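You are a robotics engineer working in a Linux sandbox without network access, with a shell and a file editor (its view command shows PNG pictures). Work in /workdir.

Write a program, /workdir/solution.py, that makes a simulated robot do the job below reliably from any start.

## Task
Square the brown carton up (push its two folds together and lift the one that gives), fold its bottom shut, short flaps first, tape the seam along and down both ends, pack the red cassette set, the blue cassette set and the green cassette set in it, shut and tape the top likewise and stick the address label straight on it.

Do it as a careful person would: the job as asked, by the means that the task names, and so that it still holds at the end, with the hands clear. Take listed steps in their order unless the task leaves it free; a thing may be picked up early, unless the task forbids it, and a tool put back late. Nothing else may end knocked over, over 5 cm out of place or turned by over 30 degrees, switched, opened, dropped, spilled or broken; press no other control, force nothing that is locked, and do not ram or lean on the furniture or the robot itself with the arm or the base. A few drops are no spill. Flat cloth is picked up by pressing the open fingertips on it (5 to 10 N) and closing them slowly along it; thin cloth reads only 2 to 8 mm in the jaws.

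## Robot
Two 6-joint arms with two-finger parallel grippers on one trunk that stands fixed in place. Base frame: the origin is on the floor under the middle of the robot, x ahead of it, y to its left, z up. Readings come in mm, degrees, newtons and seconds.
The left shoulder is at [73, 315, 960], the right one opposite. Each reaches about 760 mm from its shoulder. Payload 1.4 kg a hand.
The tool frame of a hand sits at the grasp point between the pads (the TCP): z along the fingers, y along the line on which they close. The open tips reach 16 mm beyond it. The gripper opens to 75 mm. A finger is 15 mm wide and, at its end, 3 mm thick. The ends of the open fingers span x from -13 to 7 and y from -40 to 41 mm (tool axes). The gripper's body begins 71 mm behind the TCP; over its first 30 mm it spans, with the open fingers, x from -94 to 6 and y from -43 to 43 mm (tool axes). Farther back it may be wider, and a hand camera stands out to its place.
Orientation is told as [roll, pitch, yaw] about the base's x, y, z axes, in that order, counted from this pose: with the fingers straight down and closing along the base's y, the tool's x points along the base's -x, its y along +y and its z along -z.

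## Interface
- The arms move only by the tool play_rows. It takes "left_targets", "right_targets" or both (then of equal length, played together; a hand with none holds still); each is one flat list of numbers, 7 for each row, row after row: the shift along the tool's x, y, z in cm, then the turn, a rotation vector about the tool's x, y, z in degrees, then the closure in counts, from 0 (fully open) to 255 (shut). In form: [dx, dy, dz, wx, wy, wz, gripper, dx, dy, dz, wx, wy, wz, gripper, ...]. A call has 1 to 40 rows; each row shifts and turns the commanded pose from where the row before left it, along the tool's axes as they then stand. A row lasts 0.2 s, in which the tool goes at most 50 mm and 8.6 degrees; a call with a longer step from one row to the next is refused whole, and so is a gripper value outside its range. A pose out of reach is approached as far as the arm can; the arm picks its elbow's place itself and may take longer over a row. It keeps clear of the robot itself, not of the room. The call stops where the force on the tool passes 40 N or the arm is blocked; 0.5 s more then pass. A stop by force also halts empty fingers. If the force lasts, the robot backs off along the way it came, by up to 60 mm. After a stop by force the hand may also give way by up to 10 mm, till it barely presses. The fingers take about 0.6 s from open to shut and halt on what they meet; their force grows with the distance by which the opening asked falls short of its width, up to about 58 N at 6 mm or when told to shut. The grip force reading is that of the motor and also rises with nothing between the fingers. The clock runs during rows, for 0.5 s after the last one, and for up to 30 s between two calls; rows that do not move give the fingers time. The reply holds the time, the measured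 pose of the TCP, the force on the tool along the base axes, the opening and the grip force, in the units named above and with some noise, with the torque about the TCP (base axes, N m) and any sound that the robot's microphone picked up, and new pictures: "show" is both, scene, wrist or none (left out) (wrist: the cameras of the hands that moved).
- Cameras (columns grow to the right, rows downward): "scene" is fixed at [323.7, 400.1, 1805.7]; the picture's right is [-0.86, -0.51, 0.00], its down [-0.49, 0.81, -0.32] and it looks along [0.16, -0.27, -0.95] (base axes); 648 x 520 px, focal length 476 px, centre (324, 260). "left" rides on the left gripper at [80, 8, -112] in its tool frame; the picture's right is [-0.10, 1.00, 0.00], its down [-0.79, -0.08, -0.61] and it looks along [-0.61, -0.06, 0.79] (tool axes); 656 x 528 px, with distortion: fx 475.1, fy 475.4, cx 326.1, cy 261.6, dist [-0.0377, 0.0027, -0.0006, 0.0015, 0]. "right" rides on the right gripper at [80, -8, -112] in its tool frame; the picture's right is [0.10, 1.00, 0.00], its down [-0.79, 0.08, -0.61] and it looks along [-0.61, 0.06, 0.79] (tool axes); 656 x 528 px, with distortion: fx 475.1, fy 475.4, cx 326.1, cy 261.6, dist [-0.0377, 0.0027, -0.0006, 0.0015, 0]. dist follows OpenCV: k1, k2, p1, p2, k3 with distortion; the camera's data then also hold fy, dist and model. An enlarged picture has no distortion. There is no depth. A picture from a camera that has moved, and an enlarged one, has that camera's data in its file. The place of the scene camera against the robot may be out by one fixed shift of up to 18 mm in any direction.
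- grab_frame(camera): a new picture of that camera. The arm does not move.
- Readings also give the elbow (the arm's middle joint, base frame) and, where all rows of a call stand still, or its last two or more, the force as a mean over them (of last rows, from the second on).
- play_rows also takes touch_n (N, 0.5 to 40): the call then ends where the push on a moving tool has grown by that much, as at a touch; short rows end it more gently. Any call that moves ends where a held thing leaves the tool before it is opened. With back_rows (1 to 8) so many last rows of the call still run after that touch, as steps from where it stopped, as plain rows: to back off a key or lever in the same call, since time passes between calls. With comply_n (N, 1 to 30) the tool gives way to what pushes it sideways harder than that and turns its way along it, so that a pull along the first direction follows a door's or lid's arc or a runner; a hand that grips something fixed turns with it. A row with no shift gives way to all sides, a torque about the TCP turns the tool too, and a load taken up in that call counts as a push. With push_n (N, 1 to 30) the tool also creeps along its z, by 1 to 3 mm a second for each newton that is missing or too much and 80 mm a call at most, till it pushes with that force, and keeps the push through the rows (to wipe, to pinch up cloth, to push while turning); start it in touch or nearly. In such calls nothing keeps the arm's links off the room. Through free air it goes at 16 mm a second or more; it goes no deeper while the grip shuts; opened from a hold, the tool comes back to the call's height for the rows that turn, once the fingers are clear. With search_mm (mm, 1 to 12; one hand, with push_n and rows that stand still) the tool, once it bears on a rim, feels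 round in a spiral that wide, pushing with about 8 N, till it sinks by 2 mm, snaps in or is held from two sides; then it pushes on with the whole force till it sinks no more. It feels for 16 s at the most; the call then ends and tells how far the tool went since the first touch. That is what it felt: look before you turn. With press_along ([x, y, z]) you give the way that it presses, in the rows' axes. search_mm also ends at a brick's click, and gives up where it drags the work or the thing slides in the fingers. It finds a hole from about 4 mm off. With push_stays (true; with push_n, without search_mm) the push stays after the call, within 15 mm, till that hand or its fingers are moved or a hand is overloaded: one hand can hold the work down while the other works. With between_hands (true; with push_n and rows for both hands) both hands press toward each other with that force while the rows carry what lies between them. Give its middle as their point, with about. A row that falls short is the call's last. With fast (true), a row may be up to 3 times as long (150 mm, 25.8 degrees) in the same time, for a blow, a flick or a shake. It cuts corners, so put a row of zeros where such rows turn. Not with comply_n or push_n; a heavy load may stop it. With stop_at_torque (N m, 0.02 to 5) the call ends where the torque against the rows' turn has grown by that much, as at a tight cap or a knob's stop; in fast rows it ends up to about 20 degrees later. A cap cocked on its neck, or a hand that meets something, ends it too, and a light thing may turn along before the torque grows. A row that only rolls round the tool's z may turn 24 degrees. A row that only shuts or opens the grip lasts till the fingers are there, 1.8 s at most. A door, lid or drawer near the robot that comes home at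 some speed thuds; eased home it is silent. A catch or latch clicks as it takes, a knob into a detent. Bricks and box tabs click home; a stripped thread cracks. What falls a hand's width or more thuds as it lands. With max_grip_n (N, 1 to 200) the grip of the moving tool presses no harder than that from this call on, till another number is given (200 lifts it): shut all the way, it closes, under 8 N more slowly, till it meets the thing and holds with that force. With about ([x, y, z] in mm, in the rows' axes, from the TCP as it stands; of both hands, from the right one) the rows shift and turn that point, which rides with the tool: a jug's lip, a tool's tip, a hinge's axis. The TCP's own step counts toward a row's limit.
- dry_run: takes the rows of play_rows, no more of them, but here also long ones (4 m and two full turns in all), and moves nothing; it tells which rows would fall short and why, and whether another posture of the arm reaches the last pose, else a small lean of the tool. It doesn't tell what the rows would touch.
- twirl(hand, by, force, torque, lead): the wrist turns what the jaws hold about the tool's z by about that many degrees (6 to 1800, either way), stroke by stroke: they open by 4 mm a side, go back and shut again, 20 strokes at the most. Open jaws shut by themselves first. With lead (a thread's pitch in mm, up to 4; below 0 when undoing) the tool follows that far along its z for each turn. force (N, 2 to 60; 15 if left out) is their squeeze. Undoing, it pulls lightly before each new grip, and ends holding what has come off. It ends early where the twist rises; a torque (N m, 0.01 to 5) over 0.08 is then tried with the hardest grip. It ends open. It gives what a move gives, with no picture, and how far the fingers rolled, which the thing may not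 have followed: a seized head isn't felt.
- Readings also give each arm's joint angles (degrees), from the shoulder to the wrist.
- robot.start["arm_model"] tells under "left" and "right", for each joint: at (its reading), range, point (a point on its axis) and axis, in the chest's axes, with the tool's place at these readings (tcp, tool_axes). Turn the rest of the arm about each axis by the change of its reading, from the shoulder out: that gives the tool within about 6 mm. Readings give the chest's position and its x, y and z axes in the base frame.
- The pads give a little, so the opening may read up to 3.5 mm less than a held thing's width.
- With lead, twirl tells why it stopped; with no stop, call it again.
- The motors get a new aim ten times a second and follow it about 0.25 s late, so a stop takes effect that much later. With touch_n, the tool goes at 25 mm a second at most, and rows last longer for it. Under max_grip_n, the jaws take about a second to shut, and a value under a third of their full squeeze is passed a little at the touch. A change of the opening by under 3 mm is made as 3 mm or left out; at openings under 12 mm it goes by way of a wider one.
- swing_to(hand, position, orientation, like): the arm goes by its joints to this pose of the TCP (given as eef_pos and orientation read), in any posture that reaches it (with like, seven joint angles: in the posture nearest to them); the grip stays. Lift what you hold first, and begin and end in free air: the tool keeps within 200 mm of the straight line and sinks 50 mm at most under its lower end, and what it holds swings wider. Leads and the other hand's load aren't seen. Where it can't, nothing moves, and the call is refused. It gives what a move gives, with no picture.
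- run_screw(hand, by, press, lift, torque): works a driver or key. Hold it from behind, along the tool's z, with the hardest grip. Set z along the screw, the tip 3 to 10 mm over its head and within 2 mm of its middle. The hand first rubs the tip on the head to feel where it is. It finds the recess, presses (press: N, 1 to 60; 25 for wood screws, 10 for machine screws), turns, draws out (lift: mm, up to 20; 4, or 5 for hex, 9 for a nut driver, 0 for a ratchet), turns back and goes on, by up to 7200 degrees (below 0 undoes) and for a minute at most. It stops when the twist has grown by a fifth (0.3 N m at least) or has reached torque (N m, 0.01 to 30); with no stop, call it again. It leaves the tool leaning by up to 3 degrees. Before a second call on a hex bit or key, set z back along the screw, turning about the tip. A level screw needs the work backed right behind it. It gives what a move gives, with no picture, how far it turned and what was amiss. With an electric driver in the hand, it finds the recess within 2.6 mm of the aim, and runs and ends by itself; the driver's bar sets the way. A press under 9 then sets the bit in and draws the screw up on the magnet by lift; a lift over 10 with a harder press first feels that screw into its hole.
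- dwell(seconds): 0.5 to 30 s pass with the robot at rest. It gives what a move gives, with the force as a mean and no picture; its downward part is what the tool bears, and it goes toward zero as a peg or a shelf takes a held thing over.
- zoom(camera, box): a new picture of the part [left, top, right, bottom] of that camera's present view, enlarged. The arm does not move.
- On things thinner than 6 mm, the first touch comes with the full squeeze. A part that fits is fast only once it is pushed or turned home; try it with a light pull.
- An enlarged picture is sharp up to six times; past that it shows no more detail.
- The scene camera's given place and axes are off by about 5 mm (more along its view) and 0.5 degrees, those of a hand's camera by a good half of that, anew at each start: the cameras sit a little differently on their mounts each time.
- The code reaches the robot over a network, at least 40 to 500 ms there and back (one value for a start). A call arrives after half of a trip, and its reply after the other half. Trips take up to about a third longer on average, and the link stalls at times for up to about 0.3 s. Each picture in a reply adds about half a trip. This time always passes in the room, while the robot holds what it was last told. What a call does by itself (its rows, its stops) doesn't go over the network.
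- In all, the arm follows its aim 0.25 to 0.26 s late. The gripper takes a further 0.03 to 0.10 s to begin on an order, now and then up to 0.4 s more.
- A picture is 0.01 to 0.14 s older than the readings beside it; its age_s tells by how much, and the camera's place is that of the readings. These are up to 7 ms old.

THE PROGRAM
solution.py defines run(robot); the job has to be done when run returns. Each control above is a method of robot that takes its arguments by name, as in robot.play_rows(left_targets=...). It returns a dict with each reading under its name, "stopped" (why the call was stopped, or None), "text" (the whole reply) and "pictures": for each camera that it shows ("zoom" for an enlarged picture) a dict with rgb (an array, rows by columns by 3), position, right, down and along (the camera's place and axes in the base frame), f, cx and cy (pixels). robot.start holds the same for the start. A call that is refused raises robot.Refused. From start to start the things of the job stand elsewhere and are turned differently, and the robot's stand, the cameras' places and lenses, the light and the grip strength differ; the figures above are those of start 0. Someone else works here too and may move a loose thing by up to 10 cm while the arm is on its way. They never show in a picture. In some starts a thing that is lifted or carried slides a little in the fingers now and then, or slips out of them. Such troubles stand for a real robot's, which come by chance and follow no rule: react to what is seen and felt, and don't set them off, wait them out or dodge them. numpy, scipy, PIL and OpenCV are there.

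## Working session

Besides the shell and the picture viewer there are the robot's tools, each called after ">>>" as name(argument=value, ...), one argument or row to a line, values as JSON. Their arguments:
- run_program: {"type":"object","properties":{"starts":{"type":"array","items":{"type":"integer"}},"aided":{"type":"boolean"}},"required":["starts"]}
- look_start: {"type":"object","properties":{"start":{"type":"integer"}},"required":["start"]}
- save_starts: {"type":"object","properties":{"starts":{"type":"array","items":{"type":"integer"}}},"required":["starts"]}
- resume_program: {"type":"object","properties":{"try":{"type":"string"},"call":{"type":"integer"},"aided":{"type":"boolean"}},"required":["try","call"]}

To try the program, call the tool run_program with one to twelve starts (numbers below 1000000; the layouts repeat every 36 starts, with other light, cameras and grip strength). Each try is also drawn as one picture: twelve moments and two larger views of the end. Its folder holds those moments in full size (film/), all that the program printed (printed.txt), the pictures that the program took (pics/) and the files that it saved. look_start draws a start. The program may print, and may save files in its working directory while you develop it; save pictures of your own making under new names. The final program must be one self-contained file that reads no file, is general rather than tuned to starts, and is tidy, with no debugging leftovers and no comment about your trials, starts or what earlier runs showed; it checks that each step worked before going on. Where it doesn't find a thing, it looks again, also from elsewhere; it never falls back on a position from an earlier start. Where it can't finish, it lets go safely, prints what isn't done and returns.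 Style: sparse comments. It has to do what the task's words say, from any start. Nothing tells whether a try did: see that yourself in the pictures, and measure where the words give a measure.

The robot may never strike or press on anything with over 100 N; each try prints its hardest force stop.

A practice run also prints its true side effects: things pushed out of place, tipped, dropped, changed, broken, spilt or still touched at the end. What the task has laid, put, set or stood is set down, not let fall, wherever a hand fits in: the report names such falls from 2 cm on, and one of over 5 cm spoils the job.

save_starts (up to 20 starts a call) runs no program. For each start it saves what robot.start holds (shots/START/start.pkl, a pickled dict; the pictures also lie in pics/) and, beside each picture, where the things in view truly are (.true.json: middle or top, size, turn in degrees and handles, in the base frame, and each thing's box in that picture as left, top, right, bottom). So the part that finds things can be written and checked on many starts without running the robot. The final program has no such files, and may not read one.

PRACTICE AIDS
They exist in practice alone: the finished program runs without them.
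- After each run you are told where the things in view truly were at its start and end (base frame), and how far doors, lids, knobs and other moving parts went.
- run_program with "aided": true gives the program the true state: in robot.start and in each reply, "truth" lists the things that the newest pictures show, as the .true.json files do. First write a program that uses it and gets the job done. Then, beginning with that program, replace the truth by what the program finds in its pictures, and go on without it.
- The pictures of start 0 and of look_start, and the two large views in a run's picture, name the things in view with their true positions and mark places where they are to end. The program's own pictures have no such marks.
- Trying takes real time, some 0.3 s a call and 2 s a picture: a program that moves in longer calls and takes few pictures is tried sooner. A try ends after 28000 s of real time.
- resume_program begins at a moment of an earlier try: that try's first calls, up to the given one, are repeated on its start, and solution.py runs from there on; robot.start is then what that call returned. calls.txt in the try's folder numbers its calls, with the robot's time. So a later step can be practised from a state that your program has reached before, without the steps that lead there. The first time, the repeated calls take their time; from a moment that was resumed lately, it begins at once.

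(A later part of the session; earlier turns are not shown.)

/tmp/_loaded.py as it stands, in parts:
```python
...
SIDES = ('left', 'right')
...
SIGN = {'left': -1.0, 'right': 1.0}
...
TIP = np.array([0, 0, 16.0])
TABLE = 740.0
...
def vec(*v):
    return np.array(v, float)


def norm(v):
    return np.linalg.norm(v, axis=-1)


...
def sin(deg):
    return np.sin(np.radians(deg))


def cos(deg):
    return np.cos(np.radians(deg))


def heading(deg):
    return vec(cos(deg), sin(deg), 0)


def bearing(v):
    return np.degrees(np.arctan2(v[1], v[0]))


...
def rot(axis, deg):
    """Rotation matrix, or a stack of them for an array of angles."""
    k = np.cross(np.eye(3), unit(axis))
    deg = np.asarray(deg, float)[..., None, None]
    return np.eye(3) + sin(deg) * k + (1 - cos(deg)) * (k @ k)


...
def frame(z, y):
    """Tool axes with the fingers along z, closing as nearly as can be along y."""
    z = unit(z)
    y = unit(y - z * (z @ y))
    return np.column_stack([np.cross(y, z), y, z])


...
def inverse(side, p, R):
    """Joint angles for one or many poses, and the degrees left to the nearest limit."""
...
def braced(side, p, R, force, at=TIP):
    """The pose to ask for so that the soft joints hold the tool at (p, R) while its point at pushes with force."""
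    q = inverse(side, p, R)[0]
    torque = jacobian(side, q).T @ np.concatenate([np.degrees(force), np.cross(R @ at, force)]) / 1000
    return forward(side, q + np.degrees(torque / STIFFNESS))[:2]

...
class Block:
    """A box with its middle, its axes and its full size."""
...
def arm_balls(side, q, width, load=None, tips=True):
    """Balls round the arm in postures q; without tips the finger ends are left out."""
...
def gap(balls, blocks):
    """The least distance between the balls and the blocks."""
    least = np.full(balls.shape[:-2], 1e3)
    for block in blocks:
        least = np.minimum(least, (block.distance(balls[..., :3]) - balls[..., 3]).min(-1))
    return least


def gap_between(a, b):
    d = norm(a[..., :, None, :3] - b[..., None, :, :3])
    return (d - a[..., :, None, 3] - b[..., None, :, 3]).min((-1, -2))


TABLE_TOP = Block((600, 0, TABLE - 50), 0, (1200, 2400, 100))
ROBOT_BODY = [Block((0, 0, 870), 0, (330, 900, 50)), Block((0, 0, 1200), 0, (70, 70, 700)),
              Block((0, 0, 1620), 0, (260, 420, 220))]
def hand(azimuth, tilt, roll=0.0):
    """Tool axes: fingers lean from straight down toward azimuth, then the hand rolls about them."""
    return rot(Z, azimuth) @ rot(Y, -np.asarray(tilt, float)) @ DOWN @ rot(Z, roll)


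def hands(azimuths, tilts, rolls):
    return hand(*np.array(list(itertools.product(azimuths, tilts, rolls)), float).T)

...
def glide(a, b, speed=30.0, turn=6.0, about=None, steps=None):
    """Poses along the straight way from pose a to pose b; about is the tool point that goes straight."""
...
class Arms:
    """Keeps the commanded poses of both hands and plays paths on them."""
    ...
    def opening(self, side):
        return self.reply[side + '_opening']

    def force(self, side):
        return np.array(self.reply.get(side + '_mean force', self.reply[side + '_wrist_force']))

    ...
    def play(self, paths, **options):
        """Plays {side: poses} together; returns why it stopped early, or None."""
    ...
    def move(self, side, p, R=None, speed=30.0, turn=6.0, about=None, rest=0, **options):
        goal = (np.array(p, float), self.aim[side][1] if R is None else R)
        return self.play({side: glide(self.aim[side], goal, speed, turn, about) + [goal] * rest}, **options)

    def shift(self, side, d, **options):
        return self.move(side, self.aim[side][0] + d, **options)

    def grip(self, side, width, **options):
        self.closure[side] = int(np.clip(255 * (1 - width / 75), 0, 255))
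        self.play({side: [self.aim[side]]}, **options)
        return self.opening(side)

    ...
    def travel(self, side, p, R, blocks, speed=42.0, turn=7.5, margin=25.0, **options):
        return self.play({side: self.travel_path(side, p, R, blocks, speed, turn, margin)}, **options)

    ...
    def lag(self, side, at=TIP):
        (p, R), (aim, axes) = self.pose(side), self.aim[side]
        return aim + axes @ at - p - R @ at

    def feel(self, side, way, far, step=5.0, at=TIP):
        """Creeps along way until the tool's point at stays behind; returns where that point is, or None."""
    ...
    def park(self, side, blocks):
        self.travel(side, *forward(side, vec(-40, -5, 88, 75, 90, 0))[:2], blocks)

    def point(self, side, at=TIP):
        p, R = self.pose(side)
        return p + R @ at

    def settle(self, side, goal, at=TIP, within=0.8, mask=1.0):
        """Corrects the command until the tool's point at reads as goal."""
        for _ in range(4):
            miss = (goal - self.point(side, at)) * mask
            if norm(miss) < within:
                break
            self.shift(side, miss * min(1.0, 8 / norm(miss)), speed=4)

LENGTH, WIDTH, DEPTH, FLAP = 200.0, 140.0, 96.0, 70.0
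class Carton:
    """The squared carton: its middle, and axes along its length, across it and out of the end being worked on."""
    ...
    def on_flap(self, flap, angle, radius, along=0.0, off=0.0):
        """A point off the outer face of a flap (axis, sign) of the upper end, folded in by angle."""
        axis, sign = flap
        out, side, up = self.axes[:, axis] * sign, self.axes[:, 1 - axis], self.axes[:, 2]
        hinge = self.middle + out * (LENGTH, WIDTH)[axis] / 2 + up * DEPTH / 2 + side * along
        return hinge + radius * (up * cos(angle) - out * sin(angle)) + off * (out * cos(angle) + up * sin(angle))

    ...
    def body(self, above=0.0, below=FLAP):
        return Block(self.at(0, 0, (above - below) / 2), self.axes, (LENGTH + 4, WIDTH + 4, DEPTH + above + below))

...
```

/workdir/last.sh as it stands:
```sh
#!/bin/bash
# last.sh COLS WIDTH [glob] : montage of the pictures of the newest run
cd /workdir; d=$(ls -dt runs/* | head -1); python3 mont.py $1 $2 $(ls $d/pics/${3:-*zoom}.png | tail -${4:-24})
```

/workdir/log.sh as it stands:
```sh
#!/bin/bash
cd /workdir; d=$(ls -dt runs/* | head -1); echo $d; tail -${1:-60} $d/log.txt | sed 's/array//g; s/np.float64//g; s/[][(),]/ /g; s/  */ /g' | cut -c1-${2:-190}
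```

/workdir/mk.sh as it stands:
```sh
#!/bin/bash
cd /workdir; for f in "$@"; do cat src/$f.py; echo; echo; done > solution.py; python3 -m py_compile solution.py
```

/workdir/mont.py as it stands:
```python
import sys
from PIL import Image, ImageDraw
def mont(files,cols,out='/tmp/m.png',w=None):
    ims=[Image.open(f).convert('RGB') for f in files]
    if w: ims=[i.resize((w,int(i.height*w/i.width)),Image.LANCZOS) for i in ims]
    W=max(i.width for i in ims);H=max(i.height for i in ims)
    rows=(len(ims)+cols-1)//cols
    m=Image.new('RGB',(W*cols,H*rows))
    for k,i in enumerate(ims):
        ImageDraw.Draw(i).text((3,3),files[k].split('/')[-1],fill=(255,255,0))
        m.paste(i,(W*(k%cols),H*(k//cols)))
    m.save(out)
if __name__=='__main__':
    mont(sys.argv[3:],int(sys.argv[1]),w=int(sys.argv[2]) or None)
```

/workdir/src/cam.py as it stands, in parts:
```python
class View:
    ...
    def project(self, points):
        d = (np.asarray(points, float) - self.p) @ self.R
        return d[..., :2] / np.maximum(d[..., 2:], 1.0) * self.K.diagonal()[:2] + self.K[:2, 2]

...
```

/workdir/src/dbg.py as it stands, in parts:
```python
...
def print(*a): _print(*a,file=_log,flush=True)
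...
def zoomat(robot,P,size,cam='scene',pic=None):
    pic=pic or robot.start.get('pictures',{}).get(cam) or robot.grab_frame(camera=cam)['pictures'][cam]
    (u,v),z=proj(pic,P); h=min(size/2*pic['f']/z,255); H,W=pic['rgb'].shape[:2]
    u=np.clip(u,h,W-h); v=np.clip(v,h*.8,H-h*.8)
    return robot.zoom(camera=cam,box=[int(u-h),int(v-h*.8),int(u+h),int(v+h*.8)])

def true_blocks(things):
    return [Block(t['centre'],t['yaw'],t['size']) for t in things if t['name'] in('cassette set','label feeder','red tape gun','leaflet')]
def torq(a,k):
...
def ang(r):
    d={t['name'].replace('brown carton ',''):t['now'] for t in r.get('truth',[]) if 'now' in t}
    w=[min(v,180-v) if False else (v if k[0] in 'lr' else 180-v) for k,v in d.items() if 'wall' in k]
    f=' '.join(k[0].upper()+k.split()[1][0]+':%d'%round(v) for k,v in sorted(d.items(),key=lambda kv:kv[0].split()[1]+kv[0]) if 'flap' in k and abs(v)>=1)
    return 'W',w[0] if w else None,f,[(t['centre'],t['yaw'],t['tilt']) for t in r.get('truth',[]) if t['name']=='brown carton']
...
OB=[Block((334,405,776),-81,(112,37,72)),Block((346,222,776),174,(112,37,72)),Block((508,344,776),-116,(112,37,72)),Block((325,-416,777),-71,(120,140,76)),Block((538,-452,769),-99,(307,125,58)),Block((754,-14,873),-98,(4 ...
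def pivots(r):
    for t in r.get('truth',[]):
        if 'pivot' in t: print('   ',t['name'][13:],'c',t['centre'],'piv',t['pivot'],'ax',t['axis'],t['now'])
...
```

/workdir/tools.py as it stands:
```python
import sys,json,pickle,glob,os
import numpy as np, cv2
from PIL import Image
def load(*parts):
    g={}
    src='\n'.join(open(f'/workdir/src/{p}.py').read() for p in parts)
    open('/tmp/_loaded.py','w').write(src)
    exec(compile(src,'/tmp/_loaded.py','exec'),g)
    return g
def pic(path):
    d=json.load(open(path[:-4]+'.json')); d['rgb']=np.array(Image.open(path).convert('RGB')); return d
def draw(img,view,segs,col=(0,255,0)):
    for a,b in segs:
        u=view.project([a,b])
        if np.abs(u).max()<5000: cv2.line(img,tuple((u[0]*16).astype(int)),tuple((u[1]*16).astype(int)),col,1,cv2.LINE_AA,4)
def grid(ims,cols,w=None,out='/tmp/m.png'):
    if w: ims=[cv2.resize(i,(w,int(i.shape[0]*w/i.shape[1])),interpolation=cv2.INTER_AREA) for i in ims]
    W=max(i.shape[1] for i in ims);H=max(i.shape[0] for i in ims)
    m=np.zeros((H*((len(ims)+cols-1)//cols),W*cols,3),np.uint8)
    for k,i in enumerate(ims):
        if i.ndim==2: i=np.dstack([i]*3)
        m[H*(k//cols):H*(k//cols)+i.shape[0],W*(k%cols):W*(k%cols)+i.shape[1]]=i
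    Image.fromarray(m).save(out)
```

```bash
cd /workdir; cat > src/steps.py <<'E'
def tumble(a, box, across, span, rest, spot, blocks):
    """Takes the carton between both hands, turns its near side up and sets it down at spot."""
    turn = rot(across, 90)
    high = TABLE + 20 + norm(vec(*np.sort(box.body(FLAP, FLAP).size * (1 - np.abs(across @ box.axes)))[1:])) / 2
    start, end = (box.middle, box.axes), (vec(*spot[:2], TABLE + rest), turn @ box.axes)
    up = [(vec(*p[:2], high), R) for p, R in (start, end)]
    track = [start] + glide(start, up[0], 20) + glide(*up, 20, 6) + glide(up[1], end, 12)
    middles, turns = np.array([p for p, _ in track]), np.array([R @ box.axes.T for _, R in track])
    ahead, plans = np.cross(across, Z), {}
    for side in SIDES:
        inward = across * SIGN[side]
        grips = [frame(inward * sin(b) + cos(b) * (ahead * sin(f) - Z * cos(f)), s * (ahead * cos(f) + Z * sin(f)))
                 for b in (45, 50, 55, 60) for f in range(40, 91, 10) for s in (1, -1)]
        Rs = turns @ np.array(grips)[:, None]
        ps = middles - inward * (span / 2 + 4) - Rs @ TIP
        slab = Block(vec(*box.middle[:2], high), frame(Z, across), (300, span, 300))
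        score = a.score(side, ps, Rs, 50, blocks, [slab], other=False)
        best = np.argmax(score)
        print(side, score[best], best)
        plans[side] = ps[best], Rs[best], inward
    for side, (ps, Rs, inward) in plans.items():
        a.closure[side] = 85
        a.travel(side, ps[0] - inward * 35, Rs[0], blocks + [box.body(FLAP, FLAP)])
    a.play({s: glide(a.aim[s], (ps[0], Rs[0]), 12) for s, (ps, Rs, _) in plans.items()})
    held = {s: [braced(s, p + inward * 2, R, inward * 8) for p, R in zip(ps, Rs)] for s, (ps, Rs, inward) in plans.items()}
    a.play({s: glide(a.aim[s], held[s][0], 3) for s in SIDES}, show='scene')
    print('squeeze', *ang(a.reply), [(a.lag(s), a.force(s)) for s in SIDES])
    n = len(track)
    for part in (slice(1, n // 2), slice(n // 2, n)):
        a.play({s: held[s][part] for s in SIDES}, show='scene')
        print('turn', *ang(a.reply), [(a.lag(s), a.force(s)) for s in SIDES])
    a.play({s: glide(a.aim[s], (ps[-1] - inward * 8, Rs[-1]), 5) + [(ps[-1] - inward * 35, Rs[-1])]
            for s, (ps, Rs, inward) in plans.items()}, show='scene')
    print('down', *ang(a.reply))
    return Carton(*end)
E
cat > src/x4.py <<'E'
def run(robot):
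    a=Arms(robot); B=OB+[TABLE_TOP]
    c=vec(497,87,740); u=heading(-86); v=np.cross(Z,u)
    box=Carton(c+Z*72+u*14,np.column_stack([u,Z,-v]))
    a.shift('left',Z*12-v*8,speed=5); a.shift('left',-v*30+Z*30); a.shift('right',-u*-40+Z*40)
    box=tumble(a,box,-u,200,120,vec(470,0),B)
    pivots(a.reply); zoomat(robot,box.middle,450)
E
./mk.sh kin space motion box steps dbg x4; python3 fake.py 13; cat log.txt | cut -c1-100
```

```text
!!REACH call 1 left (np.float64(0.6690043751517294), 2, array([ 274.,  178., 1032.]), array([25.,  4., 89., 87., 90., 25.]))
!!REACH call 2 left (np.float64(-6.229814204703146), 1, array([ 244.,  176., 1062.]), array([28., -0., 86., 94., 90., 28.]))
left -0.4178697060089007 6
right 11.2472550542808 44Traceback (most recent call last):
  File "/workdir/fake.py", line 30, in <module>
    g['run'](Fake(sys.argv[1]))
    ~~~~~~~~^^^^^^^^^^^^^^^^^^^
  File "solution.py", line 530, in run
    box=tumble(a,box,-u,200,120,vec(470,0),B)
  File "solution.py", line 444, in tumble
    a.travel(side, ps[0] - inward * 35, Rs[0], blocks + [box.body(FLAP, FLAP)])
    ~~~~~~~~^^^^^^^^^^^^^^^^^^^^^^^^^^^^^^^^^^^^^^^^^^^^^^^^^^^^^^^^^^^^^^^^^^^
  File "solution.py", line 341, in travel
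    return self.play({side: self.travel_path(side, p, R, blocks, speed, turn, margin)}, **options)
                            ~~~~~~~~~~~~~~~~^^^^^^^^^^^^^^^^^^^^^^^^^^^^^^^^^^^^^^^^^
  File "solution.py", line 329, in travel_path
    raise Trouble(f'the {side} arm cannot get to its place')
Trouble: the left arm cannot get to its place
```

```bash
cd /workdir; cat >> src/steps.py <<'E'


CASSETTE = vec(112, 37, 72)


def cassette_balls(local, turn):
    """Balls round a cassette set, in the tool's axes, for a grip at local with tool axes turn."""
    centres = (np.array(list(itertools.product((-40, 0, 40), (0,), (-18, 18)))) - local) @ turn
    return np.column_stack([centres, np.full(6, 24)])


def carry_cassette(a, thing, goals, blocks, hover=110.0):
    """Picks a cassette set up from above and sets it down at the best of the goals (middle, yaw)."""
    local = vec(0, 0, 20)
    grips = np.array([frame(vec(sin(t), 0, -cos(t)), Y * s) for t in (0, -15, 15, -30, 30) for s in (1, -1)])
    rise = np.outer((0, 50, hover), Z)

    def scores(middle, axes):
        Rs = np.repeat((axes @ grips)[:, None], 3, 1)
        return a.score('left', middle + axes @ local + rise + 0 * Rs[..., 0], Rs, 60, blocks)

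    table = np.minimum(scores(thing.middle, thing.axes), [scores(p, rot(Z, yaw)) for p, yaw in goals])
    g, k = np.unravel_index(np.argmax(table - 2 * np.abs(grips[:, 0, 2]) - 0.2 * np.arange(len(goals))[:, None]), table.shape)
    print('cassette', table[g, k], goals[g], k)
    p, R = thing.middle + thing.axes @ local, thing.axes @ grips[k]
    a.closure['left'] = 50
    a.travel('left', p + Z * 60, R, blocks + [thing])
    a.move('left', p, speed=15)
    print(a.grip('left', 0, max_grip_n=20))
    a.shift('left', Z * hover)
    a.load['left'] = cassette_balls(local, grips[k])
    goal = Block(goals[g][0], goals[g][1], CASSETTE)
    p, R = goal.middle + goal.axes @ local, goal.axes @ grips[k]
    a.travel('left', p + Z * hover, R, blocks)
    a.play({'left': glide(a.aim['left'], (p + Z * 12, R)) + glide((p + Z * 12, R), (p - Z, R), 5)})
    a.load['left'] = None
    a.grip('left', 55)
    a.shift('left', Z * 70)
    return goal


def slide_flat(a, now, goal, blocks):
    """Presses on the flat carton with both hands and slides it from pose now toward pose goal."""
    track = [now] + glide(now, goal, 15, 4)
    P, A = np.array([t[0] for t in track]), np.array([t[1] for t in track])
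    plans = {}
    for side, u in (('left', -70), ('right', 210)):
        Rs = hands(range(-60, 61, 30), (10, 25), range(-90, 91, 45))
        tips = P + A @ vec(u, 0, 12)
        ps = tips - (Rs @ TIP)[:, None]
        score = a.score(side, ps, np.repeat(Rs[:, None], len(P), 1), 0, blocks, other=False)
        best = np.argmax(score + 3 * Rs[:, 2, 2] * -1)
        plans[side] = tips, Rs[best]
        a.closure[side] = 255
        a.travel(side, ps[best, 0] + Z * 25, Rs[best], blocks)
    paths = {}
    for side, (tips, R) in plans.items():
        a.shift(side, -Z * 12)
        level = a.feel(side, -Z, 25)[2] + 2
        paths[side] = [braced(side, vec(*t[:2], level - 2) - R @ TIP, R, -Z * 8) for t in tips]
        a.move(side, *paths[side][0], speed=5)
    a.play({s: p + [p[-1]] for s, p in paths.items()})
    print([(a.lag(s), a.force(s)) for s in SIDES])
    a.play({s: glide(a.aim[s], (a.aim[s][0] + Z * 50, a.aim[s][1]), 15) for s in SIDES}, show='scene')


def open_carton(a, c, u, blocks):
    v = np.cross(Z, u)
    at = lambda uu, vv, z=0.0: c + u * (uu - 100) + v * vv + Z * z
    lean = lambda t: hand(bearing(v), t, 90)
    flat = Block(at(170, 0, 6), bearing(u), (340, 240, 12))
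    a.closure = {s: 255 for s in SIDES}
    a.travel('left', at(115, -135, 40) - lean(22) @ TIP, lean(22), blocks + [flat])
    a.shift('left', -Z * 24, speed=15)
    level = a.feel('left', -Z, 25)[2] - TABLE + 2
    for vv in (-135, -123):
        a.move('left', at(115, vv, level + 5.5) - lean(22) @ TIP, speed=6)
        a.settle('left', at(115, vv, level + 5.5), mask=Z)
    a.shift('left', v * 12, speed=4)
    a.feel('left', -Z, 12, step=3)
    tip = a.point('left')
    a.move('left', *braced('left', tip + Z * 2 - lean(42) @ TIP, lean(42), -Z * 12), turn=3, about=TIP)
    R = hand(bearing(-u) - 30, 45, 70)
    a.travel('right', at(365, 0, 40) - R @ TIP, R, blocks + [flat])
    a.shift('right', -Z * 24, speed=15)
    level = a.feel('right', -Z, 25, step=4)[2] - TABLE + 1
    arc = lambda t: at(200, 0, level - 1) + (u * cos(t) + Z * sin(t)) * np.interp(t, [2, 30, 90], [134, 126, 110]) + (u * sin(t) - Z * cos(t)) * 4
    a.move('right', at(365, 0, level) - R @ TIP)
    a.move('right', at(334, 0, level) - R @ TIP, speed=8)
    a.play({'right': [(arc(t) - R @ TIP, R) for t in np.arange(4, 41, 3)]}, show='scene'); print(*ang(a.reply))
    over = hand(bearing(-u) - 20, 40, 20)
    turn = glide((arc(40), R), (arc(40), over), steps=14)
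    a.play({'right': [(arc(t) - T @ TIP, T) for t, (_, T) in zip(np.linspace(44, 100, 14), turn)]}, show='scene'); print(*ang(a.reply))
    a.play({'right': [(arc(t) - over @ TIP, over) for t in [*np.arange(105, 146, 5), *[145] * 8]]}, show='scene'); print(*ang(a.reply), a.force('right'))
    a.play({'right': [(arc(t) - over @ TIP, over) for t in np.arange(140, 59, -8)]}, show='scene'); print(*ang(a.reply))
    a.shift('left', Z * 12 - v * 8, speed=5)
    a.shift('left', Z * 30 - v * 30)
E
cat >> src/dbg.py <<'E'
def front(r):
    for t in r.get('truth',[]):
        if t['name']=='brown carton': return vec(*t['centre'][:2],740),t['yaw']
E
cat > src/x4.py <<'E'
def run(robot):
    a=Arms(robot); flat=Block((489,1,746),-88,(340,240,14))
    C=OB[:3]; F=OB[3:]+[TABLE_TOP]; C[1]=Block((346,212,776),174,CASSETTE)
    a.park('right',C+F+[flat])
    for i,p in((1,(420,520)),(2,(500,500))):
        C[i]=carry_cassette(a,C[i],[(vec(*p,776),y) for y in(90,-90)],[c for j,c in enumerate(C) if j!=i]+F+[flat])
    B=C+F
    slide_flat(a,(vec(487,71,740),rot(Z,-88)),(vec(470,0,740),rot(Z,-110)),B); print(*ang(a.reply))
    slide_flat(a,(vec(470,0,740),rot(Z,-110)),(vec(470,20,740),rot(Z,-90)),B); print(*ang(a.reply))
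    c,yaw=front(a.reply) or (vec(470,20,740),-90); u=heading(yaw)
    a.park('right',B)
    open_carton(a,c,u,B)
    c,yaw=front(robot.grab_frame(camera='scene')) or (c+vec(8,14,0),yaw); u=heading(yaw)
    box=Carton(c+Z*72+u*8,np.column_stack([u,Z,-np.cross(Z,u)]))
    box=tumble(a,box,-u,200,120,vec(470,0),B)
    pivots(a.reply); zoomat(robot,box.middle,450)
E
./mk.sh kin space motion box steps dbg x4; python3 - <<'E'
s=open('/workdir/fake.py').read()
s=s.replace("g['run'](Fake","""def _feel(s,side,way,far,step=5,at=g['TIP']):
    s.shift(side,way*far*.6); return s.point(side,at)-way*-2
g['Arms'].feel=_feel
g['front']=lambda r:None
g['run'](Fake""")
open('/workdir/fake.py','w').write(s)
E
python3 fake.py 13; cat log.txt | cut -c1-100
```

```text
cassette 15.0 (array([420., 520., 776.]), -90) 3
74.9
cassette 15.0 (array([500., 500., 776.]), -90) 7
74.9
[(array([0., 0., 0.]), array([ 0.5, -0.5, -0.2])), (array([0., 0., 0.]), array([-0.3,  0.5,  0.4]))]
0 9
[(array([ 0., -0.,  0.]), array([ 0.5, -0.5, -0.2])), (array([0., 0., 0.]), array([-0.3,  0.5,  0.4]
0 9
0 9
0 9
0 9 [-0.3  0.5  0.4]
0 9
left 10.13028116637146 43
right 13.048417981159105 42
squeeze 0 9 [(array([-0.,  0., -0.]), array([ 0.5, -0.5, -0.2])), (array([0., 0., 0.]), array([-0.3,
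turn 0 9 [(array([-0.,  0., -0.]), array([ 0.5, -0.5, -0.2])), (array([0., 0., 0.]), array([-0.3,  0
turn 0 9 [(array([-0.,  0., -0.]), array([ 0.5, -0.5, -0.2])), (array([ 0.,  0., -0.]), array([-0.3,
down 0 9
```

>>> run_program(
  starts=[13],
  aided=true,
)

```text
start 13: the program ran to its end; ended at 144 s after 86 calls; force stops 0; side effects: post carton back is still touched; picture: runs/032_start13/film.png
truly, at the start (base frame, mm): brown carton middle [487.0, 71.0, 742.0], turned -88.0 degrees; cassette set middle [334.0, 405.0, 776.0], turned -81.0 degrees; brown carton inside top [444.0, 70.0, 813.0], turned -88.0 degrees; cassette set middle [346.0, 212.0, 776.0], turned 174.0 degrees; cassette set middle [508.0, 344.0, 776.0], turned -116.0 degrees; address label middle [305.0, -424.0, 815.0], turned -71.0 degrees; brown carton back bottom flap middle [408.0, -72.0, 751.0], turned to 0.0 degrees (shut 90.0, open 0.0); brown carton front bottom flap middle [403.0, 68.0, 742.0], turned to 0.0 degrees (shut 90.0, open 0.0); brown carton left bottom flap middle [406.0, 98.0, 748.0], turned to 0.0 degrees (shut 90.0, open 0.0); brown carton back wall middle [492.0, -68.0, 751.0], turned to 178.0 degrees (shut 90.0, open 0.0); brown carton left wall middle [485.0, 102.0, 748.0], turned to 2.0 degrees (shut 90.0, open 0.0); brown carton back top flap middle [576.0, -65.0, 751.0], turned to 0.0 degrees (shut 90.0, open 0.0); brown carton front top flap middle [570.0, 75.0, 742.0], turned to 0.0 degrees (shut 90.0, open 0.0); brown carton left top flap middle [565.0, 105.0, 748.0], turned to 0.0 degrees (shut 90.0, open 0.0); label feeder middle [330.0, -416.0, 777.0], turned -71.0 degrees
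truly, at the end (base frame, mm): brown carton middle [443.0, 137.0, 742.0], turned -77.0 degrees; cassette set middle [334.0, 405.0, 776.0], turned -81.0 degrees; brown carton inside top [402.0, 128.0, 813.0], turned -77.0 degrees; cassette set middle [419.0, 514.0, 776.0], turned -90.0 degrees; cassette set middle [496.0, 496.0, 776.0], turned -91.0 degrees; address label middle [305.0, -424.0, 815.0], turned -71.0 degrees; brown carton left wall middle [432.0, 188.0, 795.0], turned to 45.7 degrees (shut 90.0, open 0.0); brown carton left top flap middle [510.0, 206.0, 795.0], turned to 0.0 degrees (shut 90.0, open 0.0); brown carton back wall middle [465.0, 42.0, 846.0], turned to 134.3 degrees (shut 90.0, open 0.0); brown carton back top flap middle [547.0, 60.0, 846.0], turned to 0.0 degrees (shut 90.0, open 0.0); brown carton front top flap middle [525.0, 156.0, 743.0], turned to 1.3 degrees (shut 90.0, open 0.0); brown carton left bottom flap middle [354.0, 171.0, 795.0], turned to 0.1 degrees (shut 90.0, open 0.0); brown carton right wall middle [476.0, -10.0, 792.0], turned to 45.7 degrees (shut 90.0, open 0.0); brown carton back bottom flap middle [383.0, 23.0, 846.0], turned to 0.0 degrees (shut 90.0, open 0.0); brown carton right bottom flap middle [398.0, -27.0, 792.0], turned to 0.0 degrees (shut 90.0, open 0.0); brown carton front bottom flap middle [362.0, 119.0, 742.0], turned to 0.0 degrees (shut 90.0, open 0.0)
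truly, parts that move: brown carton back bottom flap turns from 90 (shut) to 0 (open) degrees: 0 at the start, 0 to 0 on the way, 0 at the end; brown carton front bottom flap turns from 90 (shut) to 0 (open) degrees: 0 at the start, 0 to 1.5 on the way, 0 at the end; brown carton left bottom flap turns from 90 (shut) to 0 (open) degrees: 0 at the start, 0 to 0.2 on the way, 0.1 at the end; brown carton back wall turns from 90 (shut) to 0 (open) degrees: 178 at the start, 45 to 178 on the way, 134.3 at the end; brown carton left wall turns from 90 (shut) to 0 (open) degrees: 2 at the start, 2 to 135 on the way, 45.7 at the end; brown carton back top flap turns from 90 (shut) to 0 (open) degrees: 0 at the start, 0 to 0 on the way, 0 at the end; brown carton front top flap turns from 90 (shut) to 0 (open) degrees: 0 at the start, 0 to 1.3 on the way, 1.3 at the end; brown carton left top flap turns from 90 (shut) to 0 (open) degrees: 0 at the start, 0 to 0 on the way, 0 at the end
```

```bash
cd /workdir; ./log.sh 50 200
```

```text
runs/032_start13
cassette 15.0 420. 520. 776. -90 3
36.4
cassette 15.0 500. 500. 776. -90 7
36.4
 -4.5 -4.5 -8.1 0. 4.9 11.4 -18.2 -6.5 -4.3 3.2 3.1 9.8 
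W 2.0 478.0 13.0 742.0 -105.0 0 
 5.9 6.9 -5.3 0.8 -1.2 9. 26.8 6.5 -3.7 -4.8 -1. 9.7 
W 2.0 463.0 31.0 742.0 -88.0 0 
W 30.69999999999999 Fb:2 470.0 42.0 743.0 -87.0 1 
W 89.5 469.0 45.0 742.0 -86.0 0 
W 135.0 469.0 45.0 742.0 -86.0 0 -3.7 -6.1 8.2 
W 83.0 469.0 45.0 742.0 -86.0 0 
left 2.4490807312568244 39
right 9.634955924776392 42
squeeze W 87.0 462.0 41.0 742.0 -83.0 0 -4.9 -6.1 1.9 -1.8 7. 1.3 -7.6 5.7 -0.1 0.7 -6.8 1. 
turn W 80.1 455.0 60.0 742.0 -84.0 0 -0.6 -0.8 0.2 -2.5 -0.7 0.7 -1.2 0.7 -0.5 -1.3 0.2 -0.1 
turn W 49.7 Ft:1 447.0 102.0 742.0 -82.0 0 -2.3 -0.3 -10. -0.6 -0.2 1.8 -0.2 1.3 -1.8 1.3 0.6 0.1 
down W 45.7 Ft:1 443.0 137.0 742.0 -77.0 0 
 left wall c 432.0 188.0 795.0 piv 443.0 139.0 844.0 ax -0.98 -0.22 0.0 45.7
 left top flap c 510.0 206.0 795.0 piv 475.0 198.0 795.0 ax -0.15 0.68 -0.72 0.0
 back wall c 465.0 42.0 846.0 piv 487.0 -56.0 844.0 ax -0.98 -0.22 0.0 134.3
 back top flap c 547.0 60.0 846.0 piv 512.0 52.0 846.0 ax -0.22 0.98 0.0 0.0
 front top flap c 525.0 156.0 743.0 piv 490.0 148.0 742.0 ax 0.22 -0.98 0.0 1.3
 left bottom flap c 354.0 171.0 795.0 piv 389.0 179.0 795.0 ax 0.15 -0.68 0.72 0.1
 back bottom flap c 383.0 23.0 846.0 piv 418.0 31.0 846.0 ax 0.22 -0.98 0.0 0.0
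 right bottom flap c 398.0 -27.0 792.0 piv 433.0 -19.0 792.0 ax -0.15 0.68 -0.72 0.0
 front bottom flap c 362.0 119.0 742.0 piv 397.0 127.0 742.0 ax -0.22 0.98 0.0 0.0
```

```bash
cd /workdir; ls runs/032_start13/pics | tail -8 | tr '\n' ' '; tail -12 runs/032_start13/calls.txt | tr '\n' ';'; cat > crop.py <<'E'
import sys
from tools import *
# crop.py COLS WIDTH x y z size files : crops pictures round a 3-D point
G=load('kin','cam'); cols,w=int(sys.argv[1]),int(sys.argv[2]); P=np.array(sys.argv[3:6],float); S=float(sys.argv[6]); ims=[]
for f in sys.argv[7:]:
    V=G['View'](pic(f)); c=V.project(P); h=S/2*V.K[0,0]/((P-V.p)@V.R[:,2]); k=w/2/h
    im=cv2.warpAffine(V.rgb,np.array([[k,0,w/2-k*c[0]],[0,k,w*.4-k*c[1]]]),(w,int(w*.8)),flags=cv2.INTER_CUBIC); im=(255*(im/255.)**0.75).astype(np.uint8)
    cv2.putText(im,os.path.basename(f)[:-4],(2,12),0,.4,(255,255,0)); ims.append(im)
grid(ims,cols)
E
python3 crop.py 4 450 470 30 820 650 $(ls runs/032_start13/pics/*scene.png | tail -4)
```

```text
100_scene.json 100_scene.png 101_scene.json 101_scene.png 102_scene.json 102_scene.png 103_zoom.json 103_zoom.png 75 117.3 s play_rows;76 118.6 s play_rows;77 119.7 s play_rows;78 119.8 s grab_frame;79 128.7 s play_rows;80 133.0 s play_rows;81 134.2 s play_rows;82 135.6 s play_rows;83 138.6 s play_rows;84 142.1 s play_rows;85 143.7 s play_rows;86 143.8 s zoom;
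```

View /tmp/m.png

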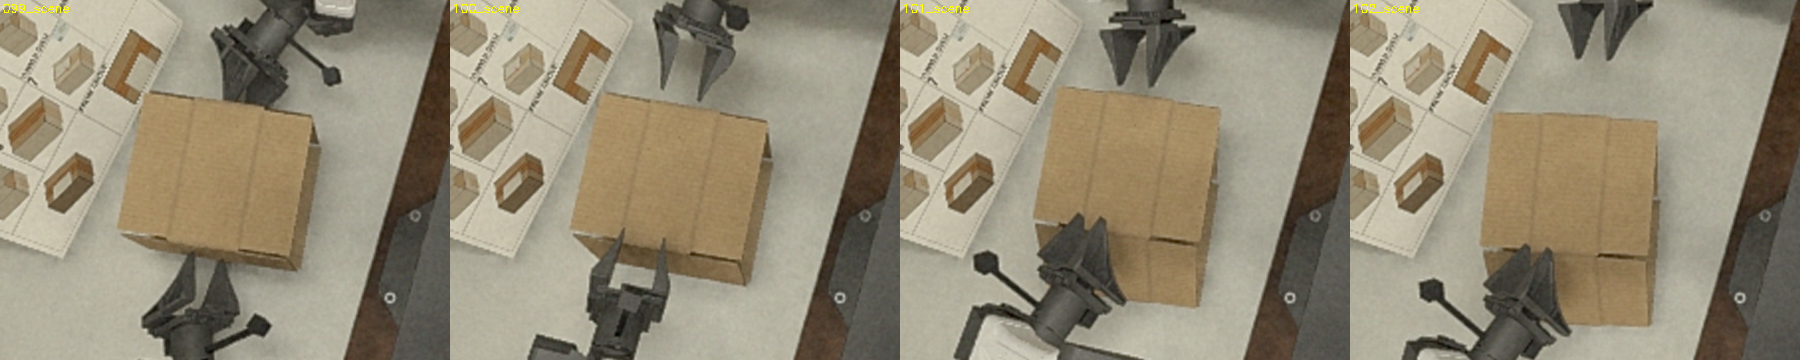

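```bash
cd /workdir; cat > src/x5.py <<'E'
def run(robot):
    a=Arms(robot); a.closure={s:85 for s in SIDES}
    u=heading(-86); inw={'left':u,'right':-u}
    def st(tag): print(tag,*ang(a.reply),'span',round((a.point('right')-a.point('left'))@u,1),[(a.point(s),a.lag(s),a.force(s)) for s in SIDES])
    def mv(d,tag,**k):
        a.play({s:glide(a.aim[s],(a.aim[s][0]+d[0]*inw[s]+d[1]*Z,a.aim[s][1]),5) for s in SIDES},show='scene'); st(tag)
    for i in range(4): mv((3,0),'in')
    zoomat(robot,vec(470,40,820),400)
    for i in range(4): mv((0,8),'up')
    zoomat(robot,vec(470,40,820),400)
E
./mk.sh kin space motion box steps dbg x5
```

```text
(no output)
```

>>> resume_program(
  try="032_start13",
  call=81,
  aided=true,
)

```text
start 13: the program ran to its end; ended at 142 s after 12 calls; force stops 0; side effects: post carton right is still touched; post carton left is still touched; picture: runs/033_start13/film.png
truly, at the start (base frame, mm): brown carton middle [487.0, 71.0, 742.0], turned -88.0 degrees; cassette set middle [334.0, 405.0, 776.0], turned -81.0 degrees; brown carton inside top [444.0, 70.0, 813.0], turned -88.0 degrees; cassette set middle [346.0, 212.0, 776.0], turned 174.0 degrees; cassette set middle [508.0, 344.0, 776.0], turned -116.0 degrees; address label middle [305.0, -424.0, 815.0], turned -71.0 degrees; brown carton back bottom flap middle [408.0, -72.0, 751.0], turned to 0.0 degrees (shut 90.0, open 0.0); brown carton front bottom flap middle [403.0, 68.0, 742.0], turned to 0.0 degrees (shut 90.0, open 0.0); brown carton left bottom flap middle [406.0, 98.0, 748.0], turned to 0.0 degrees (shut 90.0, open 0.0); brown carton back wall middle [492.0, -68.0, 751.0], turned to 178.0 degrees (shut 90.0, open 0.0); brown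 carton left wall middle [485.0, 102.0, 748.0], turned to 2.0 degrees (shut 90.0, open 0.0); brown carton back top flap middle [576.0, -65.0, 751.0], turned to 0.0 degrees (shut 90.0, open 0.0); brown carton front top flap middle [570.0, 75.0, 742.0], turned to 0.0 degrees (shut 90.0, open 0.0); brown carton left top flap middle [565.0, 105.0, 748.0], turned to 0.0 degrees (shut 90.0, open 0.0); label feeder middle [330.0, -416.0, 777.0], turned -71.0 degrees
truly, at the end (base frame, mm): brown carton middle [471.0, 43.0, 756.0], turned -80.0 degrees; cassette set middle [334.0, 405.0, 776.0], turned -81.0 degrees; cassette set middle [419.0, 514.0, 776.0], turned -90.0 degrees; cassette set middle [496.0, 496.0, 776.0], turned -91.0 degrees; brown carton right wall middle [489.0, -62.0, 841.0], turned to 77.3 degrees (shut 90.0, open 0.0); brown carton left wall middle [455.0, 137.0, 814.0], turned to 77.3 degrees (shut 90.0, open 0.0); brown carton left top flap middle [534.0, 150.0, 814.0], turned to 0.0 degrees (shut 90.0, open 0.0); brown carton right bottom flap middle [410.0, -75.0, 841.0], turned to 0.0 degrees (shut 90.0, open 0.0); brown carton right top flap middle [568.0, -49.0, 841.0], turned to -0.0 degrees (shut 90.0, open 0.0); brown carton left bottom flap middle [376.0, 123.0, 814.0], turned to 0.2 degrees (shut 90.0, open 0.0); brown carton back wall middle [473.0, 32.0, 899.0], turned to 102.7 degrees (shut 90.0, open 0.0); brown carton back bottom flap middle [390.0, 18.0, 899.0], turned to 0.0 degrees (shut 90.0, open 0.0); brown carton back top flap middle [555.0, 46.0, 899.0], turned to 0.0 degrees (shut 90.0, open 0.0); brown carton front top flap middle [554.0, 57.0, 756.0], turned to 0.3 degrees (shut 90.0, open 0.0); brown carton front bottom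 flap middle [388.0, 29.0, 756.0], turned to 0.0 degrees (shut 90.0, open 0.0); leaflet middle [754.0, -14.0, 873.0], turned -98.0 degrees
truly, parts that move: brown carton back bottom flap turns from 90 (shut) to 0 (open) degrees: 0 at the start, 0 to 0 on the way, 0 at the end; brown carton front bottom flap turns from 90 (shut) to 0 (open) degrees: 0 at the start, 0 to 1.5 on the way, 0 at the end; brown carton left bottom flap turns from 90 (shut) to 0 (open) degrees: 0 at the start, 0 to 0.2 on the way, 0.2 at the end; brown carton back wall turns from 90 (shut) to 0 (open) degrees: 178 at the start, 45 to 178 on the way, 102.7 at the end; brown carton left wall turns from 90 (shut) to 0 (open) degrees: 2 at the start, 2 to 135 on the way, 77.3 at the end; brown carton back top flap turns from 90 (shut) to 0 (open) degrees: 0 at the start, 0 to 0 on the way, 0 at the end; brown carton front top flap turns from 90 (shut) to 0 (open) degrees: 0 at the start, 0 to 0.3 on the way, 0.3 at the end; brown carton left top flap turns from 90 (shut) to 0 (open) degrees: 0 at the start, 0 to 0 on the way, 0 at the end
```

```bash
cd /workdir; ./log.sh 50 200;  ./last.sh 2 600 '*zoom' 2
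```

```text
runs/033_start13
in W 86.5 463.0 42.0 742.0 -83.0 0 span 207.7 459.7 139.9 812.9 -0.1 -1.1 1.5 -0.2 5. 0.4 474.9 -67.2 813.2 -1.4 0.7 0. 0.1 -3.9 2.3 
in W 86.5 464.0 42.0 742.0 -82.0 0 span 206.4 460.6 138.8 812.5 -0.8 -3. 1.9 -1.3 6.3 1.1 477. -66.9 813.6 -3.7 3.4 -0.4 1. -6.2 1.1 
in W 86.5 466.0 41.0 742.0 -81.0 0 span 204.6 463.2 138. 811.9 -3.2 -5.2 2.5 -0.9 10. 1.5 479.2 -65.9 813.7 -6.1 5.4 -0.5 0.4 -9.4 1.4 
in W 86.3 469.0 41.0 742.0 -81.0 0 span 202.9 464.8 136.8 810.9 -4.6 -7. 3.4 -3. 11.2 1.8 482.2 -65.3 813.8 -9.3 7.8 -0.6 -0.3 -11.5 3.7 
up W 85.3 471.0 40.0 743.0 -80.0 1 span 202.3 465. 135.5 818.4 -4.8 -5.7 4. -0.6 11.2 0.6 485.5 -65.9 817.5 -12.7 8.4 3.7 1.2 -10.9 -1.9 
up W 82.8 471.0 41.0 747.0 -80.0 3 span 203.1 465.5 136.2 825.6 -5.3 -6.4 4.7 -0.7 8.6 -0.8 486.1 -65.9 825.2 -13.2 8.4 4. 0.9 -9. -1.7 
up W 79.9 471.0 42.0 751.0 -80.0 6 span 201.7 465.2 135.3 833.7 -5. -5.5 4.6 -0.8 7.7 -0.8 486.1 -65.4 834.1 -13.3 7.9 3.1 2.5 -8.6 -1. 
up W 77.3 471.0 43.0 756.0 -80.0 8 span 200.2 464.6 135.1 842.2 -4.4 -5.2 4.2 -1.2 7.1 -0.6 485.9 -64.2 843. -13.1 6.7 2.2 1.7 -6.3 -0.9 
```

```bash
cd /workdir
python3 - <<'E'
s=open('/workdir/src/steps.py').read()
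s+='''

def best_pair(a, plans, width):
    """Of each hand's (score, positions, axes), the best two paths on which the arms stay apart."""
    tops = {s: np.argsort(-plans[s][0])[:8] for s in SIDES}
    balls = {s: arm_balls(s, inverse(s, plans[s][1][i], plans[s][2][i])[0][:, ::3], width) for s, i in tops.items()}
    apart = np.array([gap_between(b, balls['right']).min(-1) for b in balls['left']])
    left, right = (plans[s][0][tops[s]] for s in SIDES)
    total = np.minimum(np.minimum.outer(left, right), apart - 10) + 0.05 * np.add.outer(left, right)
    best = np.unravel_index(np.argmax(total), total.shape)
    print('pair', total[best], left[best[0]], right[best[1]], apart[best])
    return {s: (plans[s][1][tops[s][i]], plans[s][2][tops[s][i]]) for s, i in zip(SIDES, best)}


def stand_up(a, box, axis, goal, blocks):
    """Pinches two opposite flaps of the lying carton, turns them up and sets it down as goal."""
    level = box.axes[:, axis] * np.sign(box.axes[1, axis])
    upright = rot(level, 90) @ box.axes
    high = TABLE + 25 + np.hypot(DEPTH / 2 + FLAP, (WIDTH, LENGTH)[axis] / 2)
    start, over = vec(*box.middle[:2], high), vec(*goal.middle[:2], high)
    stops = [(box.middle, box.axes), (start, box.axes), (over, upright), (over, goal.axes), (goal.middle + Z * 15, goal.axes)]
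    track = [stops[0]] + [t for s, e in zip(stops, stops[1:]) for t in glide(s, e, 25, 6)] + glide(stops[-1], (goal.middle, goal.axes), 5)
    middles, turns = np.array([p for p, _ in track]), np.array([R @ box.axes.T for _, R in track])
    flaps = [(i, s) for i in (0, 1) for s in (1, -1)]
    plans = {}
    for side in SIDES:
        flap = axis, -SIGN[side] * np.sign(box.axes[1, axis])
        up = np.sign(box.axes[2, 1 - axis])
        grips = [(box.on_flap(flap, 0, 46, along * up) - box.middle, frame(-box.axes[:, 2] * cos(t) - Z * sin(t), level * s))
                 for along in (-20, 0, 15, 30) for t in range(0, 51, 10) for s in (1, -1)]
        ps = np.array([middles + turns @ p for p, _ in grips])
        Rs = np.array([turns @ R for _, R in grips])
        near = ps[:, :1] - np.outer((0, 30, 60), (1, 1, 1)) * Rs[:, :1, :, 2]
        score = np.minimum(a.score(side, ps[:, ::2], Rs[:, ::2], 10, blocks, other=False),
                           a.score(side, near, np.repeat(Rs[:, :1], 3, 1), 44, blocks + [box.flap(f, 0) for f in flaps], other=False) + 3)
        plans[side] = score, ps, Rs
    plans = best_pair(a, plans, 10)
    for side, (ps, Rs) in plans.items():
        a.closure[side] = 105
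        a.travel(side, ps[0] - Rs[0][:, 2] * 65, Rs[0], blocks + [box.body(FLAP, FLAP)])
    a.play({s: glide(a.aim[s], (ps[0], Rs[0]), 15) for s, (ps, Rs) in plans.items()})
    a.play({s: [(ps[0], Rs[0], 255)] for s, (ps, Rs) in plans.items()}, max_grip_n=25, show='scene')
    print('pinch', *ang(a.reply), [(a.opening(s), a.lag(s), a.force(s)) for s in SIDES])
    n = len(track)
    for part in (slice(1, 5), slice(5, n // 2), slice(n // 2, n - 3), slice(n - 3, n)):
        a.play({s: list(zip(ps[part], Rs[part])) for s, (ps, Rs) in plans.items()}, show='scene')
        print('turn', *ang(a.reply), [(a.lag(s), a.force(s)) for s in SIDES])
    a.play({s: [(ps[-1], Rs[-1], 150)] + glide(a.aim[s], (ps[-1] - Rs[-1][:, 2] * 65, Rs[-1]), 15) for s, (ps, Rs) in plans.items()}, show='scene')
    print('down', *ang(a.reply))
'''
open('/workdir/src/steps.py','w').write(s)
E
cat > src/x5.py <<'E'
def run(robot):
    a=Arms(robot); B=[OB[0],Block((419,514,776),90,CASSETTE),Block((496,496,776),90,CASSETTE)]+OB[3:]+[TABLE_TOP]
    c=vec(469,45,740); u=heading(-86)
    box=Carton(c+Z*74+u*8,np.column_stack([u,Z,-np.cross(Z,u)]))
    goal=Carton(vec(460,0,740+120),0)
    stand_up(a,box,0,goal,B)
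    pivots(a.reply); zoomat(robot,goal.middle,450)
E
./mk.sh kin space motion box steps dbg x5; python3 fake.py 13; head -1 log.txt
```

```text
pair -65.57655165394556 -25.21622852159301 -61.25308593130086 9.71338037139894Traceback (most recent call last):
  File "/workdir/fake.py", line 34, in <module>
    g['run'](Fake(sys.argv[1]))
    ~~~~~~~~^^^^^^^^^^^^^^^^^^^
  File "solution.py", line 679, in run
    stand_up(a,box,0,goal,B)
    ~~~~~~~~^^^^^^^^^^^^^^^^
  File "solution.py", line 593, in stand_up
    a.travel(side, ps[0] - Rs[0][:, 2] * 65, Rs[0], blocks + [box.body(FLAP, FLAP)])
    ~~~~~~~~^^^^^^^^^^^^^^^^^^^^^^^^^^^^^^^^^^^^^^^^^^^^^^^^^^^^^^^^^^^^^^^^^^^^^^^^
  File "solution.py", line 341, in travel
    return self.play({side: self.travel_path(side, p, R, blocks, speed, turn, margin)}, **options)
                            ~~~~~~~~~~~~~~~~^^^^^^^^^^^^^^^^^^^^^^^^^^^^^^^^^^^^^^^^^
  File "solution.py", line 329, in travel_path
    raise Trouble(f'the {side} arm cannot get to its place')
Trouble: the left arm cannot get to its place
```

```bash
cd /workdir; cat >> src/dbg.py <<'E'
def why(side,ps,Rs,blocks,width=10,step=3):
    q,room=inverse(side,ps,Rs); b=arm_balls(side,q,width); g=gap(b,blocks); gb=gap(b[...,4:,:],ROBOT_BODY)
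    for i in list(range(0,len(ps)-1,step))+[len(ps)-1]: print('   ',side[0],i,ps[i].round().astype(int).tolist(),'q',q[i].round().astype(int).tolist(),'room',int(room[i]),'gap',int(g[i]),int(gb[i]))
E
sed -i "s/^    plans = best_pair(a, plans, 10)/    plans = best_pair(a, plans, 10)\n    for s in SIDES: why(s, *plans[s], blocks, step=5)/" src/steps.py; ./mk.sh kin space motion box steps dbg x5; python3 fake.py 13 2>/dev/null; cat log.txt
```

```text
pair -65.57655165394556 -25.21622852159301 -61.25308593130086 9.71338037139894
    l 0 [369, 130, 829] q [50, 36, 160, -89, 143, 13] room -1 gap 2 -16
    l 5 [370, 128, 927] q [48, -5, 153, -33, 139, 20] room 21 gap 115 42
    l 10 [392, 117, 970] q [37, 0, 114, 30, 117, 32] room 57 gap 216 107
    l 15 [431, 108, 994] q [27, 32, 60, 76, 97, 30] room 11 gap 174 226
    l 20 [458, 101, 996] q [22, 62, 14, 113, 85, 31] room -24 gap 137 255
    l 25 [410, 88, 996] q [22, 45, 41, 99, 81, 60] room -11 gap 164 250
    l 30 [374, 53, 996] q [28, 26, 71, 82, 80, 95] room 6 gap 226 216
    l 35 [360, 15, 983] q [35, 19, 83, 71, 82, 126] room -7 gap 226 192
    l 39 [360, 15, 954] q [35, 20, 90, 65, 82, 126] room -7 gap 198 190
    r 0 [383, -69, 794] q [54, 62, 145, -117, 140, 0] room -29 gap -55 -32
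    r 5 [381, -72, 892] q [54, 22, 154, -77, 139, 7] room 11 gap 56 27
    r 10 [385, -84, 941] q [44, -1, 128, 7, 121, 26] room 47 gap 181 62
    r 15 [413, -94, 980] q [32, 19, 83, 57, 101, 26] room 31 gap 177 179
    r 20 [457, -102, 996] q [25, 59, 14, 107, 90, 15] room -18 gap 113 259
    r 25 [506, -91, 996] q [26, 62, 14, 104, 90, -12] room -34 gap 100 254
    r 30 [544, -57, 996] q [29, 64, 14, 103, 90, -38] room -52 gap 116 246
    r 35 [560, -20, 983] q [33, 65, 14, 101, 90, -57] room -58 gap 131 237
    r 39 [560, -20, 954] q [33, 68, 14, 98, 90, -57] room -52 gap 116 230
```

```bash
cd /workdir; cat > t1.py <<'E'
from tools import *
G=load('kin','space','motion','box'); globals().update({k:v for k,v in G.items() if not k.startswith('__')})
np.set_printoptions(precision=0,suppress=True,linewidth=200)
def sc(side,p,R,width,blocks):
    q,room=inverse(side,p,R); b=arm_balls(side,q,width)
    return np.minimum.reduce([room.min(-1),gap(b,blocks).min(-1),gap(b[...,4:,:],ROBOT_BODY).min(-1)])
for name,half,tall,end in(('R1',100,70,120),('R3',70,100,48)):
 for y in (0,60):
  for x0 in(430,470,510,550):
    out=[]
    for x1 in(350,390,430,470):
      best=[]
      for side in SIDES:
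        s=-SIGN[side]; res=[]
        ph=np.linspace(0,90,10); T=rot(Y,ph); h=tall*cos(ph)+end*sin(ph)+np.r_[2,[12]*8,0]
        M=np.column_stack([np.linspace(x0,x1,10),ph*0+y,740+h])
        for t in range(0,50,5):
          for al in(-20,0,20,40,60):
            if al>tall-25: continue
            for flip in(1,-1):
              R=T@frame(X*cos(t)-Z*sin(t),Y*flip); p=M+T@vec(-94,s*half,al)
              res.append((sc(side,p,R,10,[TABLE_TOP]).round(),t,al,flip))
        best.append(tuple(int(v) for v in max(res)))
      out.append(min(best))
    print(name,y,x0,out)
E
python3 t1.py
```

```text
R1 0 430 [(-7, 10, 40, 1), (-16, 15, 0, 1), (-18, 5, 40, 1), (-28, 20, -20, 1)]
R1 0 470 [(-7, 10, 40, 1), (-14, 10, 20, 1), (-18, 5, 40, 1), (-25, 15, -20, 1)]
R1 0 510 [(-2, 10, 20, 1), (-8, 5, 20, 1), (-17, 0, 40, 1), (-21, 0, 20, 1)]
R1 0 550 [(1, 5, 40, 1), (-6, 5, 20, 1), (-14, 0, 40, 1), (-17, 0, 20, 1)]
R1 60 430 [(-14, 15, 0, 1), (-18, 5, 40, 1), (-24, 15, 0, 1), (-32, 15, -20, 1)]
R1 60 470 [(-11, 10, 20, 1), (-18, 5, 40, 1), (-22, 10, 0, 1), (-32, 15, -20, 1)]
R1 60 510 [(-6, 5, 20, 1), (-15, 0, 40, 1), (-17, 0, 20, 1), (-27, 5, 0, 1)]
R1 60 550 [(-2, 0, 40, 1), (-15, 0, 40, 1), (-17, 0, 20, 1), (-27, 5, 0, 1)]
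R3 0 430 [(10, 5, 60, 1), (5, 5, 40, 1), (-7, 5, 20, 1), (-15, 10, 0, 1)]
R3 0 470 [(11, 10, 20, 1), (5, 5, 40, 1), (-6, 5, 20, 1), (-15, 10, 0, 1)]
R3 0 510 [(14, 10, 0, 1), (7, 10, 0, 1), (0, 5, 0, 1), (-9, 0, 20, 1)]
R3 0 550 [(14, 10, 0, 1), (9, 5, 20, 1), (4, 5, 0, 1), (-8, 0, 20, 1)]
R3 60 430 [(5, 5, 40, 1), (-6, 0, 60, 1), (-13, 10, 0, 1), (-21, 10, -20, 1)]
R3 60 470 [(6, 15, -20, 1), (-2, 5, 20, 1), (-13, 10, 0, 1), (-21, 10, -20, 1)]
R3 60 510 [(11, 5, 20, 1), (4, 5, 0, 1), (-6, 0, 20, 1), (-14, 0, 0, 1)]
R3 60 550 [(11, 5, 20, 1), (4, 5, 0, 1), (-6, 0, 20, 1), (-14, 0, 0, 1)]
```

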